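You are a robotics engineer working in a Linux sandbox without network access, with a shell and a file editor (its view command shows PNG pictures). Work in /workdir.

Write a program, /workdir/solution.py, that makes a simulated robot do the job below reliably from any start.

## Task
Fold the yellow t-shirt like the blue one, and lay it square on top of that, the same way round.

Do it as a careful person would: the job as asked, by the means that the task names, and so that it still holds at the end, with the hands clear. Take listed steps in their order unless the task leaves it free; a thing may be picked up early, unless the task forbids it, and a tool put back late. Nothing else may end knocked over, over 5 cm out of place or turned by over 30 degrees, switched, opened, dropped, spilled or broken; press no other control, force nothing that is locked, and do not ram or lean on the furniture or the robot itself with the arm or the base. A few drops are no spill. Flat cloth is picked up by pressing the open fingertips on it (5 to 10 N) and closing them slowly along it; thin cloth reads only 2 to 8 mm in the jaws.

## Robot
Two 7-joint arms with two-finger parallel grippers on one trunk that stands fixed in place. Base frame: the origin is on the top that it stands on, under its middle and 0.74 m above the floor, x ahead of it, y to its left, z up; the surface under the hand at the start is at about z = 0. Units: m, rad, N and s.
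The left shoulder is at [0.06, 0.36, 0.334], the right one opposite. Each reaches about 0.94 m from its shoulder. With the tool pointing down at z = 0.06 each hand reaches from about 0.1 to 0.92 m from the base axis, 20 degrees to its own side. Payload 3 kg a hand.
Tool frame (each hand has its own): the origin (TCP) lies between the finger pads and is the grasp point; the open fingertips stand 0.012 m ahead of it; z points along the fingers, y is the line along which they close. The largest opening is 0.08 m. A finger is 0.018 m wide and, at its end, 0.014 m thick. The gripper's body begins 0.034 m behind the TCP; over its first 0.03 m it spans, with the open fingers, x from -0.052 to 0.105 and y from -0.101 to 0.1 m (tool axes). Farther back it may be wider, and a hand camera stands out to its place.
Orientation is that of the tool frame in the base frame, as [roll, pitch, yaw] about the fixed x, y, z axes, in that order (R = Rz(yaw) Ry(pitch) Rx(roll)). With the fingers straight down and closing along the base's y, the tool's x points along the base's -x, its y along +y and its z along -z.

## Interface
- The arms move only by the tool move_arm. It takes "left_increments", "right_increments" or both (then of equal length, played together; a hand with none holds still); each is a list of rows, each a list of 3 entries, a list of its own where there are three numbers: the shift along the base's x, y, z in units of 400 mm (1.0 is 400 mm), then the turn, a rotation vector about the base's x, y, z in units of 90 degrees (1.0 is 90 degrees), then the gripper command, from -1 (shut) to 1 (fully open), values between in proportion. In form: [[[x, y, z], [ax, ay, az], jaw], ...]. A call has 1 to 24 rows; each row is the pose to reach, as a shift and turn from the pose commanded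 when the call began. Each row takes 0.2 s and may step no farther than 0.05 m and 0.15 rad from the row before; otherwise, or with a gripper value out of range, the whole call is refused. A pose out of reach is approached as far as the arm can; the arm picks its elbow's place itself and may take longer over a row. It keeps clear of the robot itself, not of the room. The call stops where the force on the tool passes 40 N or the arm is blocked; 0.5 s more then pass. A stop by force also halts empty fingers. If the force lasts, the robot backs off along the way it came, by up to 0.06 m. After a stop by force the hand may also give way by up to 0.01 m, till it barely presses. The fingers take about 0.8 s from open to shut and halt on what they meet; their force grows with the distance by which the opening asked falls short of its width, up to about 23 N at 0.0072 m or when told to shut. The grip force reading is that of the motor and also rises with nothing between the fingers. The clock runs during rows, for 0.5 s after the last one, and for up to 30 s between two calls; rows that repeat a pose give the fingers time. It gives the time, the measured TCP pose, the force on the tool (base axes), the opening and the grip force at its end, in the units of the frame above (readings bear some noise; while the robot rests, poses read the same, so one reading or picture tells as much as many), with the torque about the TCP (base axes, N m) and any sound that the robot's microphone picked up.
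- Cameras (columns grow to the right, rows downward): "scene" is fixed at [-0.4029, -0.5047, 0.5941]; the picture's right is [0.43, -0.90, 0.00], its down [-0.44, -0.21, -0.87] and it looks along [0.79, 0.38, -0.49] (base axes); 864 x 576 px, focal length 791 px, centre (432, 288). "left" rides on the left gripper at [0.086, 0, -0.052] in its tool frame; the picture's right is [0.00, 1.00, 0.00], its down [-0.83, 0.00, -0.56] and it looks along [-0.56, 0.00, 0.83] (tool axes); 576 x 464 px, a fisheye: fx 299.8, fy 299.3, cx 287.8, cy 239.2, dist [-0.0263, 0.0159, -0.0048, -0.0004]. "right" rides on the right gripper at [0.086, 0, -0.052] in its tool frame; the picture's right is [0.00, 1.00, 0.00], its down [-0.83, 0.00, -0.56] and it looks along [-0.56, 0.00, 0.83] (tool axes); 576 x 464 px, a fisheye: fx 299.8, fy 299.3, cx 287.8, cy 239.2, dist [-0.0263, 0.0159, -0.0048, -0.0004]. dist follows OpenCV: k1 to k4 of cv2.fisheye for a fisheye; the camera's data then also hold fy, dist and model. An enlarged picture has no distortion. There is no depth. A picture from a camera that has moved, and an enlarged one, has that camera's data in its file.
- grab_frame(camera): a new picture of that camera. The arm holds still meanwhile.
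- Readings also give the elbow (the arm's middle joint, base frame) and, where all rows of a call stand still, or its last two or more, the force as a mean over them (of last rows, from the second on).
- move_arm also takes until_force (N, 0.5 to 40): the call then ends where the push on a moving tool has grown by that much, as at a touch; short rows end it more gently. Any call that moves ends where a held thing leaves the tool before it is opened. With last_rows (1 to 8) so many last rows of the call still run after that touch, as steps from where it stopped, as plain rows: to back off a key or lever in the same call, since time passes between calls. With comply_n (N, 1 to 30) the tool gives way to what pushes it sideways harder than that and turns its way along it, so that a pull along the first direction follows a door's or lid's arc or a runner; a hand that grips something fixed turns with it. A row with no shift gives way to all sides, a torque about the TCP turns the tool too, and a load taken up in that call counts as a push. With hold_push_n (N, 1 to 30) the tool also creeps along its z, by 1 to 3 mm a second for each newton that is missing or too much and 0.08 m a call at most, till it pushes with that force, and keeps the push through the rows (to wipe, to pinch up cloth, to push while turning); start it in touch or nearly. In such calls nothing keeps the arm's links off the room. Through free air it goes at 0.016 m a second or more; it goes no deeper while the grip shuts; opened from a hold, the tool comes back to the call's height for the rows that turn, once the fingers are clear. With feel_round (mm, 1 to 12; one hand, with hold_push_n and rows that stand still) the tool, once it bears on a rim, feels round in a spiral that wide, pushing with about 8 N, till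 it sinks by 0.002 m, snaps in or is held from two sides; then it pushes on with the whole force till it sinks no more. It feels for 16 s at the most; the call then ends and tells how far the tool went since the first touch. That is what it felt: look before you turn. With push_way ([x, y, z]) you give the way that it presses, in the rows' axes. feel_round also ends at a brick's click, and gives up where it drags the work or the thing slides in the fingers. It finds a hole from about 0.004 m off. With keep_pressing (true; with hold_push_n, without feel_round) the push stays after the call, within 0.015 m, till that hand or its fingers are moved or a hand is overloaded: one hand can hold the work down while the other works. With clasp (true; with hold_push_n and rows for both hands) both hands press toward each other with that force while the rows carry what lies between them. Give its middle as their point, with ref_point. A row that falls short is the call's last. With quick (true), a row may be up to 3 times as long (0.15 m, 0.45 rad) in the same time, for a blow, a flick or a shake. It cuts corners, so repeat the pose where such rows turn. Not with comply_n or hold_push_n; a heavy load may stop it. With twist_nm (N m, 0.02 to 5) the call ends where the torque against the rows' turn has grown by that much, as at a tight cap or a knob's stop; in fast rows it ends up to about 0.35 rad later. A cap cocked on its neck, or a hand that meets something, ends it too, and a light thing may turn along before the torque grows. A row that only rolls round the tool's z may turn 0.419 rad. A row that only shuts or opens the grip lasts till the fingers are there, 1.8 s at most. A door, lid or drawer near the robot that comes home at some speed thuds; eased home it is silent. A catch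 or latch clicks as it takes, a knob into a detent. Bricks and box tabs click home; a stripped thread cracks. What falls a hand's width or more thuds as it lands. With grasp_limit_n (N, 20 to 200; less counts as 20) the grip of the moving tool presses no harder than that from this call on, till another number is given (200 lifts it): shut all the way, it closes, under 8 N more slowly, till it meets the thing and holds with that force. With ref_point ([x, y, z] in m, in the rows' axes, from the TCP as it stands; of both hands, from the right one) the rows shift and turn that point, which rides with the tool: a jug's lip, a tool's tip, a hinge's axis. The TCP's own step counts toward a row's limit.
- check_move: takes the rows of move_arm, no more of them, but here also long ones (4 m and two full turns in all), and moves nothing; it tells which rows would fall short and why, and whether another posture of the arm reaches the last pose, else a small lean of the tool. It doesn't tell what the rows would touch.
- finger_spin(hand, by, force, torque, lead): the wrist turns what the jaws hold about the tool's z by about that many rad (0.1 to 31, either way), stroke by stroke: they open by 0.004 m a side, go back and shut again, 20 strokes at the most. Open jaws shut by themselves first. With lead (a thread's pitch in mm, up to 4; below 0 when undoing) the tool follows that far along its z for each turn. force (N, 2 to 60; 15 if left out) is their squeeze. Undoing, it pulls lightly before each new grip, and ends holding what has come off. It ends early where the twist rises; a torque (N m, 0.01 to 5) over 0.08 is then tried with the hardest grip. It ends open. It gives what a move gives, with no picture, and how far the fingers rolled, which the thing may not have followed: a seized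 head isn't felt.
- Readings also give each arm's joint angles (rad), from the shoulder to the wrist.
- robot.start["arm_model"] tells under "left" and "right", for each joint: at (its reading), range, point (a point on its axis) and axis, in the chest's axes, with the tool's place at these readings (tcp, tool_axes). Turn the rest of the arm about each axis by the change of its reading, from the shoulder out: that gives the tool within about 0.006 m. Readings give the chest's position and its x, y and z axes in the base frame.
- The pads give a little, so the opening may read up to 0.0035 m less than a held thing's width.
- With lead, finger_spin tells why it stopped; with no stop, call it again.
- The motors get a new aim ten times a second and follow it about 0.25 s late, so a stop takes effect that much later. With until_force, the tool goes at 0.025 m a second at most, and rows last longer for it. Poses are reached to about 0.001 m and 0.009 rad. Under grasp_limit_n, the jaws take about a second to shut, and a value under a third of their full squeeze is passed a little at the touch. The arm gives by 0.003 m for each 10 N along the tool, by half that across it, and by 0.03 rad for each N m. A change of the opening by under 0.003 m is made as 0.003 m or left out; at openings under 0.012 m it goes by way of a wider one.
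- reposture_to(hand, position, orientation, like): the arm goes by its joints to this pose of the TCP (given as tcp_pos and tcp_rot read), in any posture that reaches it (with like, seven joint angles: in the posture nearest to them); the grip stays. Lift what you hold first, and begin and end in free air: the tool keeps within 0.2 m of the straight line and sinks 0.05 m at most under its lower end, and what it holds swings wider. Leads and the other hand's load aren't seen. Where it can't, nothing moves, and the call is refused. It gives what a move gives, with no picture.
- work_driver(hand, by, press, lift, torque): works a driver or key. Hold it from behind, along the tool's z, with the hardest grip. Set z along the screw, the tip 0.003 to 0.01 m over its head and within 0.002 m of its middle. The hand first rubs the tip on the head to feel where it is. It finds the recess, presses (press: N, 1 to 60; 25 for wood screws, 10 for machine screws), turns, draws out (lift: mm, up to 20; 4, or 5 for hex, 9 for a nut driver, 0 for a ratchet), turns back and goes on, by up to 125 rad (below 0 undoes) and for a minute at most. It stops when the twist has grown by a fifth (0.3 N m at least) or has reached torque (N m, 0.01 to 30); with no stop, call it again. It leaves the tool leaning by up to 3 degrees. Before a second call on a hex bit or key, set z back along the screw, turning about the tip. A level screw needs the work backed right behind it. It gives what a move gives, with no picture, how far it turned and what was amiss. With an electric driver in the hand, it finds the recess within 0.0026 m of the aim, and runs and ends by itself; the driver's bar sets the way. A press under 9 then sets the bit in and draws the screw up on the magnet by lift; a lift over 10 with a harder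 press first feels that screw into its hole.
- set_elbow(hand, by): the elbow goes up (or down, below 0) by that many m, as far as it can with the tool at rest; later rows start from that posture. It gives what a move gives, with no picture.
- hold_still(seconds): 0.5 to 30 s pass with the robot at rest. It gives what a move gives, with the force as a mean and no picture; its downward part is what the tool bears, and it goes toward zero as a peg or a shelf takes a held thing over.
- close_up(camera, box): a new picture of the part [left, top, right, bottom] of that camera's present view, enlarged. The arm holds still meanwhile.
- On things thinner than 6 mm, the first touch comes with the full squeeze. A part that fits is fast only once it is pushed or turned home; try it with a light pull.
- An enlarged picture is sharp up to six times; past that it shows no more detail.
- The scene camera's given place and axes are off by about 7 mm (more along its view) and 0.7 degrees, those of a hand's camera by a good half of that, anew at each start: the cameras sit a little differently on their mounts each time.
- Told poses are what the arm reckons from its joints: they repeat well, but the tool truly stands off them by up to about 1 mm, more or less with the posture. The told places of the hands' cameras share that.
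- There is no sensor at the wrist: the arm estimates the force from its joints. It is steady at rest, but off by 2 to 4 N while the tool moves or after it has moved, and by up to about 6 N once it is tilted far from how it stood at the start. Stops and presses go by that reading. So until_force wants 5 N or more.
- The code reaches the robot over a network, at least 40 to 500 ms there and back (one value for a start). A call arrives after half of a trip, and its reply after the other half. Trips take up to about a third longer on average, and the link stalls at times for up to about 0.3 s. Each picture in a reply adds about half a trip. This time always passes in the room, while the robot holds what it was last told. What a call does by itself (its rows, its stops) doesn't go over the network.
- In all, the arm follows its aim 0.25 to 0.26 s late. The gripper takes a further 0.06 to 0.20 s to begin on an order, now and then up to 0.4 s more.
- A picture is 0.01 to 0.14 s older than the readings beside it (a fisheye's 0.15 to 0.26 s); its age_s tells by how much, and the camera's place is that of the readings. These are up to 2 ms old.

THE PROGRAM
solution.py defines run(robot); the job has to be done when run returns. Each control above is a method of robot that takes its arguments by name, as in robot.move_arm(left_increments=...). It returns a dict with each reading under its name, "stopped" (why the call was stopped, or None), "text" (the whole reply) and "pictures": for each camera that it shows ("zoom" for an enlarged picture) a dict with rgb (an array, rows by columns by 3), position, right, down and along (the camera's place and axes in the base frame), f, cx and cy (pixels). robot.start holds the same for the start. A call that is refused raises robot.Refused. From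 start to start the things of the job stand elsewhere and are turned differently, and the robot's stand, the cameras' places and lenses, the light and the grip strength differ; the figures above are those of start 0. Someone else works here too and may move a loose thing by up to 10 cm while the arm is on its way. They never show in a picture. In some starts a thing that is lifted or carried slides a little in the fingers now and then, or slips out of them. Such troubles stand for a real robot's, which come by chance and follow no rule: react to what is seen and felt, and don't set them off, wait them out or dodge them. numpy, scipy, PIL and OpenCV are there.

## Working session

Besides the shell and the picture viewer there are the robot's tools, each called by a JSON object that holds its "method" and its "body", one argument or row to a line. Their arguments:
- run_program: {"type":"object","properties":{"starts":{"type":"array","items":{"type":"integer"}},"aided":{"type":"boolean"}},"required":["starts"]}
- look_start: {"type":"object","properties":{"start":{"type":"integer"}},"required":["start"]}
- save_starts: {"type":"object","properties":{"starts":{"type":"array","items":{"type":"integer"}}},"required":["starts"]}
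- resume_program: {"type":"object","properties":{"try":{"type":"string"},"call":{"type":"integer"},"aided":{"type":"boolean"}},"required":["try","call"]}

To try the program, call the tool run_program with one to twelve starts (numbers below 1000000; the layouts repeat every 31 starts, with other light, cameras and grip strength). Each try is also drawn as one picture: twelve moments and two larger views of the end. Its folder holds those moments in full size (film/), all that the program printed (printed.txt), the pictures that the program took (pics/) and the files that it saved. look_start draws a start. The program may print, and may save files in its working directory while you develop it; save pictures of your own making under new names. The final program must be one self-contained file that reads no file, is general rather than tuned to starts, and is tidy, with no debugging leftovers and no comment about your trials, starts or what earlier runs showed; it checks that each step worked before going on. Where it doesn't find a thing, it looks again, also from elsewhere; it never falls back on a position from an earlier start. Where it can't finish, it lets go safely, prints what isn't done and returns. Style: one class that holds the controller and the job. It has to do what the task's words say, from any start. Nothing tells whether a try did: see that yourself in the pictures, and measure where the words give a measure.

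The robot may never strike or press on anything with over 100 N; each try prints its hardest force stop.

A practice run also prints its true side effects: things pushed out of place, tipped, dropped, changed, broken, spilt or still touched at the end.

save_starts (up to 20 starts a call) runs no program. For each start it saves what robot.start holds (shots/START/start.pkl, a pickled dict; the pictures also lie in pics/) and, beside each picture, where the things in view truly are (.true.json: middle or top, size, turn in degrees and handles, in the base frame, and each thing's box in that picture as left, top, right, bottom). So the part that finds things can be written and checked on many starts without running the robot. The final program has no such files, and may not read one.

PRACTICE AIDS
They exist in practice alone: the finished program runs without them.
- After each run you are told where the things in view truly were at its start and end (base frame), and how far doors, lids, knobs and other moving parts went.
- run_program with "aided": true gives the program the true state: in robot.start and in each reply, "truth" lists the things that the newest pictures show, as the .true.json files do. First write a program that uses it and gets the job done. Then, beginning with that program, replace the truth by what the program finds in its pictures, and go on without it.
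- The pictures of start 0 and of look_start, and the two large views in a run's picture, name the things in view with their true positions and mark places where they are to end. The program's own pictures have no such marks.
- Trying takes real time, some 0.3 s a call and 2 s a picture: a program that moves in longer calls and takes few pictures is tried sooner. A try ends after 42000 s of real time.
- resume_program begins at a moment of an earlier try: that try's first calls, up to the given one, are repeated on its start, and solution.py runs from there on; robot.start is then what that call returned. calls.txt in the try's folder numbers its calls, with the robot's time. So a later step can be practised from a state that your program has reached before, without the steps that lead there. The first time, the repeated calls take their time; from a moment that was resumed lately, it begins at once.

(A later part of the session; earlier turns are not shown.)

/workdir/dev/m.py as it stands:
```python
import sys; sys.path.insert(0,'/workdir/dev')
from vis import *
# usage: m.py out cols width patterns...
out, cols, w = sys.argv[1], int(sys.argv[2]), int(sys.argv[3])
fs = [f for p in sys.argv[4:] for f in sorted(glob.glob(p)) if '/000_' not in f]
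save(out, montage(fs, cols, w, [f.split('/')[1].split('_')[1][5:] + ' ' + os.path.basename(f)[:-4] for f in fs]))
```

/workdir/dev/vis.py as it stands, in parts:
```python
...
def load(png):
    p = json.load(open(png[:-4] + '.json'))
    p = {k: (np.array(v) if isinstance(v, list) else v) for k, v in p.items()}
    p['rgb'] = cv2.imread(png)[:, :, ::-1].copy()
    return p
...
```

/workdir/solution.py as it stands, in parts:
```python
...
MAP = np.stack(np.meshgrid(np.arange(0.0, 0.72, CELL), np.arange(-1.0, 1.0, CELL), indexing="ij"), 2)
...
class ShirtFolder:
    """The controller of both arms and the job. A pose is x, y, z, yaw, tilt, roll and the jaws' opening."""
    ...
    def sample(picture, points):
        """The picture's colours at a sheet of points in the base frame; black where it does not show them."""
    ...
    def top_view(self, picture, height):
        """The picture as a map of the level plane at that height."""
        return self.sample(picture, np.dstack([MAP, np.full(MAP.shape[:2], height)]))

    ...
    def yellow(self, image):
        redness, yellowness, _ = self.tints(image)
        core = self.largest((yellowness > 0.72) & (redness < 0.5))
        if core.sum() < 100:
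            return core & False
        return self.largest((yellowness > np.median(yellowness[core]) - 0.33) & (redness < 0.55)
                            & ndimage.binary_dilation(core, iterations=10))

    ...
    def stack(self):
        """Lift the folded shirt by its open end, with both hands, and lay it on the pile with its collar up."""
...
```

View /workdir/tmp/a.png

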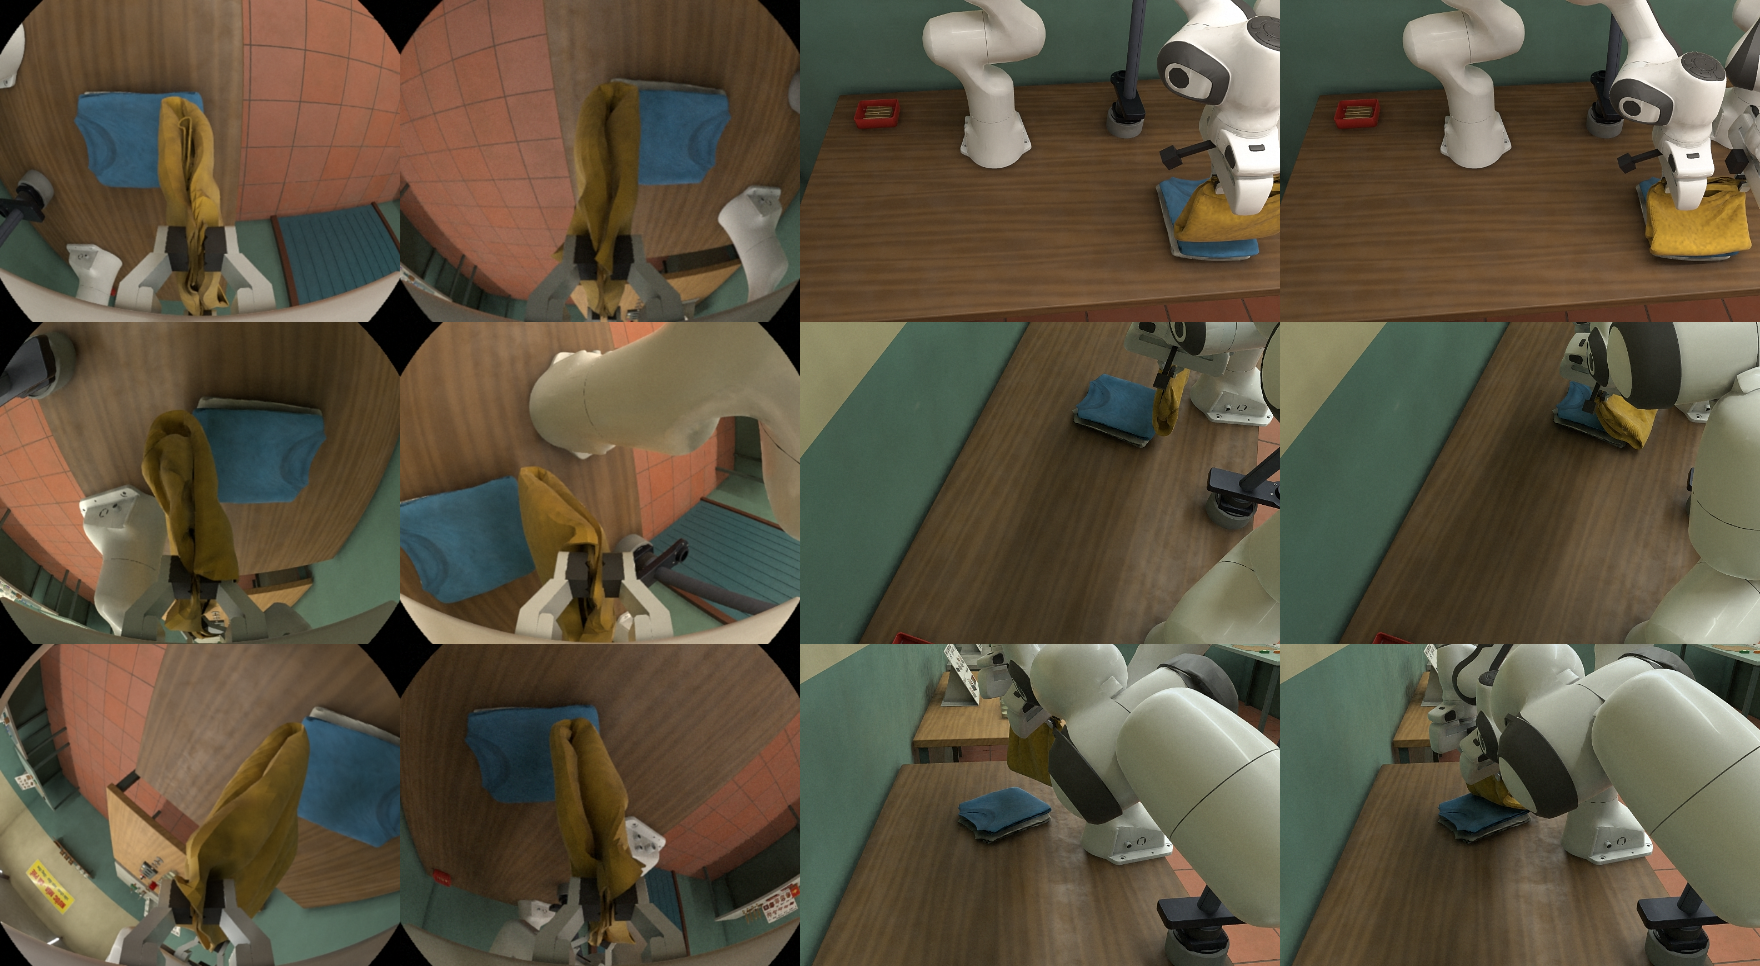

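```bash
cd /workdir && python dev/m.py tmp/a.png 5 360 'runs/024_start5/v*_slanting.png' 'runs/024_start5/v*_lie.png' 'runs/024_start5/v*_fold.png' 'runs/024_start9/v*_slanting.png' 'runs/024_start9/v*_lie.png' 'runs/024_start24/v*_slanting.png' 'runs/024_start24/v*_lie.png' 'runs/024_start3/v*_lie.png' 'runs/024_start3/v*_strip.png' 'runs/024_start13/v*_fold.png' 'runs/024_start13/v*_strip.png' 'runs/024_start12/v*_fold.png' 'runs/024_start24/v*_fold.png' 'runs/024_start9/v*_fold.png'; for s in 3 13 12; do grep "top 0" runs/024_start$s/log.txt | tail -1; done; grep -B12 -A3 "48 N" runs/024_start24/log.txt | cut -c1-330; grep "pinched" runs/024_start9/log.txt | tail -1
```

```text
 415.5  2569 <left> cross 0.001 [[0.243, 0.064, 0.047], [0.245, 0.168, 0.053], [0.293, 0.174, 0.053], [0.339, 0.13, 0.048]] neck [0.239, 0.124, 0.049] open 0.27 top 0.083 
 353.1  2284 <right> cross 0.001 [[0.397, -0.164, 0.046], [0.37, -0.29, 0.051], [0.263, -0.254, 0.047], [0.241, -0.171, 0.047]] neck [0.388, -0.232, 0.049] open 0.3 top 0.084 
 396.5  2793 <right> cross -0.0 [[0.364, -0.388, 0.057], [0.422, -0.496, 0.056], [0.298, -0.501, 0.047], [0.339, -0.555, 0.059]] neck [0.416, -0.487, 0.061] open 0.27 top 0.083 
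 123.9  1039 plan cost=0.04 worst=0.0
 130.8  1101 STOP stopped in row 4 (left hand): the force on the tool changed by as much as was asked; the commanded pose now lies on the row's line, as far a
 130.8  1101 state l:[ 0.421  0.153  0.37   0.002  0.004 -0.001] F[-0.9, -0.3, 2.3] w=0.004 q=[0.4, -0.4, 0.1, 2.4, 0.0, 1.2, 0.5] r:[ 0.419 -0.32   0.368  1.639  0.004  0.008] F[0.9, 3.8, 0.2] w=0.0043 q=[0.3, -0.6, -0.1, 2.6, -0.1, 1.2, -1.4] span=0.473
 130.8  1101 plan cost=0.072 worst=0.0
 133.5  1122 hanging l:[ 0.434 -0.071  0.33   0.306  0.    -0.006] F[1.1, 0.6, 2.5] w=0.004 q=[0.5, 0.1, 0.3, 2.0, -0.0, 1.1, 1.2] r:[ 0.561 -0.482  0.331  1.94   0.004  0.002] F[0.3, 2.2, -0.7] w=0.0043 q=[0.3, -0.1, -0.5, 2.2, -0.1, 1.1, -2.1]
 139.4  1174 plan cost=0.091 worst=0.0
 146.4  1187 <left> cross 0.074 [[0.431, -0.228, 0.002], [0.179, -0.145, 0.011], [0.47, -0.267, 0.006], [0.406, -0.539, 0.001]] neck [0.392, -0.507, 0.016] open 0.53 top 0.03 
 146.4  1189 survey table=[ 0.516 -0.73   0.674] walls=[-0.209  1.    -0.75   0.694] pile=[ 0.305  0.182 -2.593  0.204  0.172] shirt=[ 0.336 -0.348]
 146.4  1192 slanting shape=[ 0.416  0.179  0.046 -0.132  0.179  0.999 -0.078  0.296] error=0.006
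 146.4  1194 plan cost=0.388 worst=0.001
 163.4  1217 press z=[13.1 15.1] push=[-3.4  2.9]
 164.5  1225 press z=[13.4 15.6] push=[-3.2  1.4]
 165.3  1231 STOP stopped in row 1 (right hand): the force on the tool passed its limit at 48 N (the readings are from after the stop); the commanded pose is 
 165.3  1231 press z=[13.3 14.8] push=[-3.4  1.7]
 174.1  1318 pinched l:[ 0.18  -0.149  0.013 -0.843  0.    -0.002] F[-0.8, 0.8, 1.3] w=0.004 q=[1.2, 0.6, 0.1, 2.3, -0.2, 0.3, 0.6] r:[ 0.442 -0.396  0.015  2.552  0.005  0.002] F[0.8, 2.6, 4.0] w=0.0043 q=[0.0, 0.4, -0.0, 2.7, 0.2, 0.1, -2.8]
 180.8  1376 STOP stopped in row 6 (left hand): the force on the tool changed by as much as was asked; the commanded pose now lies on the row's line, as far a
 471.7  2800 pinched l:[ 0.218 -0.163  0.021 -3.004  0.536  0.112] F[-0.5, 2.5, 1.2] w=0.0038 q=[1.4, 0.6, -0.0, 2.2, -1.2, 0.5, -0.6] r:[ 0.361 -0.147  0.021  3.112 -0.451  0.114] F[-0.6, 0.3, 0.7] w=0.0011 q=[0.5, 0.4, 0.1, 2.5, 0.2, 0.7, -2.7]
```

View /workdir/tmp/a.png

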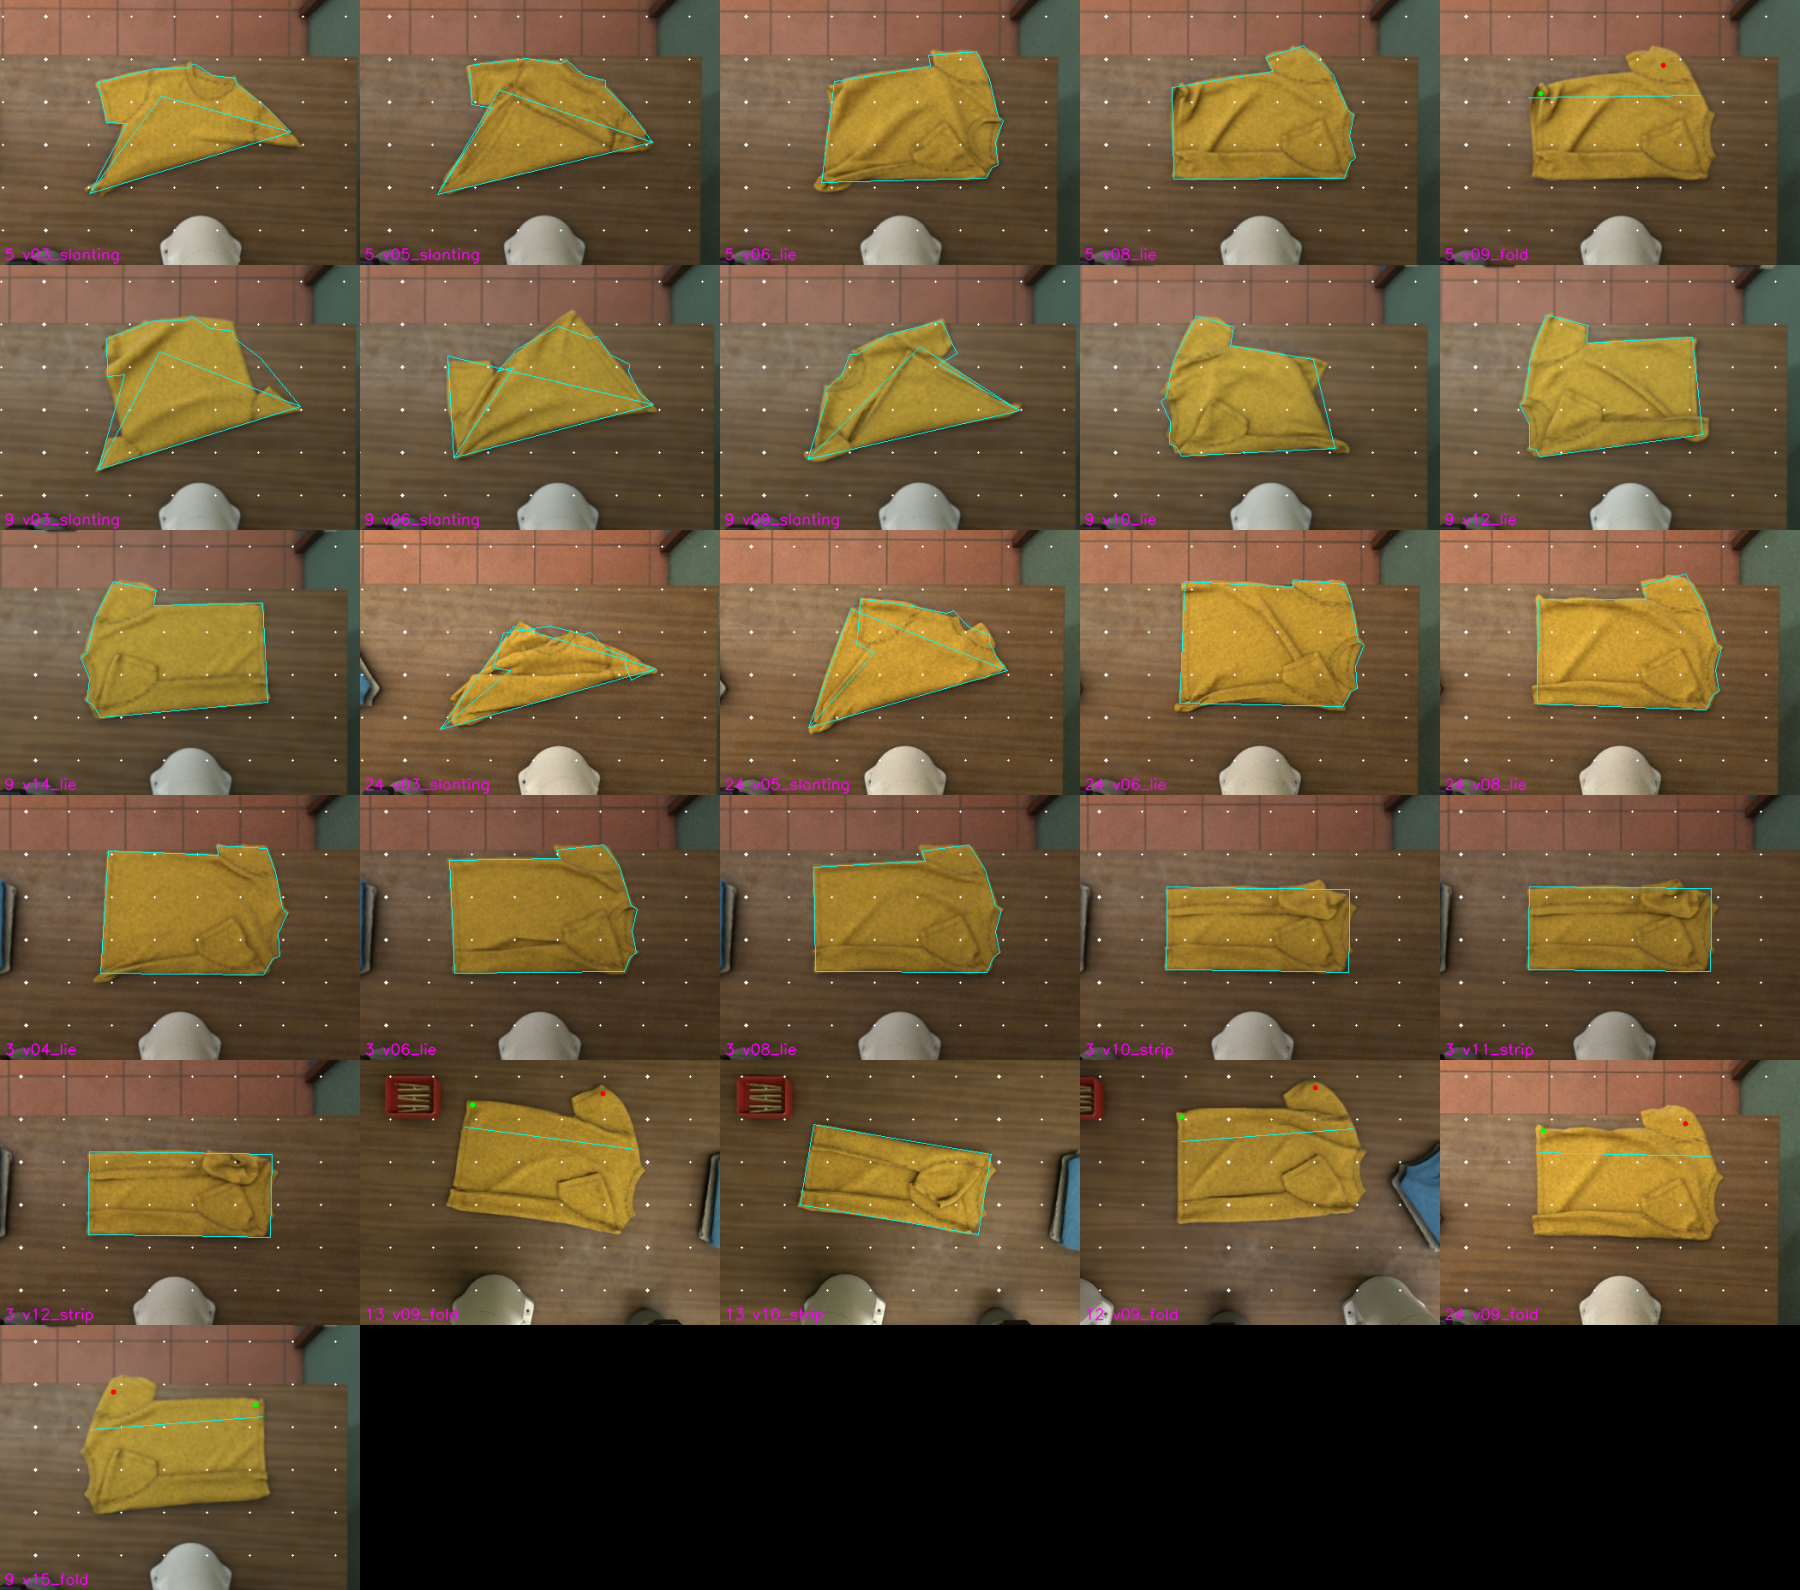

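```bash
cd /workdir && for s in 3 13 12 5 9 24; do echo "== $s"; grep -B1 " lie \| strip \| packet " runs/024_start$s/log.txt | grep -o "top 0[.0-9]*\| lie \| strip \| packet " | tr '\n' ' '; echo; done; python - <<'EOF'
import sys; sys.path[:0]=['/workdir/dev','/workdir']
import numpy as np, cv2, glob, vis
from solution import *
x=ShirtFolder.__new__(ShirtFolder)
ims=[]
for s,k in ((3,-5),(13,-5),(12,-5),(24,-2),(9,-3)):
    z=sorted(glob.glob(f'runs/024_start{s}/pics/*zoom.png'))
    p=vis.load(z[k]); m=x.yellow(x.top_view(p,.006)); c=MAP[m].mean(0)
    g=np.stack(np.meshgrid(c[0]+np.arange(.15,-.15,-.0007),c[1]+np.arange(.27,-.27,-.0007),indexing='ij'),2)
    ims.append(x.sample(p,np.dstack([g,np.full(g.shape[:2],0.006)]))[:428,:770,::-1])
ims.append(ims[0]*0)
cv2.imwrite('tmp/a.png',np.vstack([np.hstack(ims[i:i+2]) for i in (0,2,4)]))
EOF
```

```text
== 3
top 0.029  lie  top 0.026  lie  top 0.025  lie  top 0.031  strip  top 0.036  strip  top 0.039  strip   packet  top 0.039  packet  top 0.083  packet  
== 13
top 0.024  lie  top 0.025  lie  top 0.022  lie  top 0.03  strip   packet  top 0.046  packet  top 0.084  packet  
== 12
top 0.03  lie  top 0.028  lie  top 0.023  lie  top 0.042  strip   packet  top 0.042  packet  top 0.083  packet  
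== 5
top 0.034  lie  top 0.035  lie   strip  top 0.051  strip  
== 9
top 0.033  lie  top 0.029  lie  top 0.023  lie  top 0.028  strip  top 0.03  strip  top 0.074  strip  
== 24
top 0.025  lie  top 0.028  lie  top 0.036  strip   strip  
```

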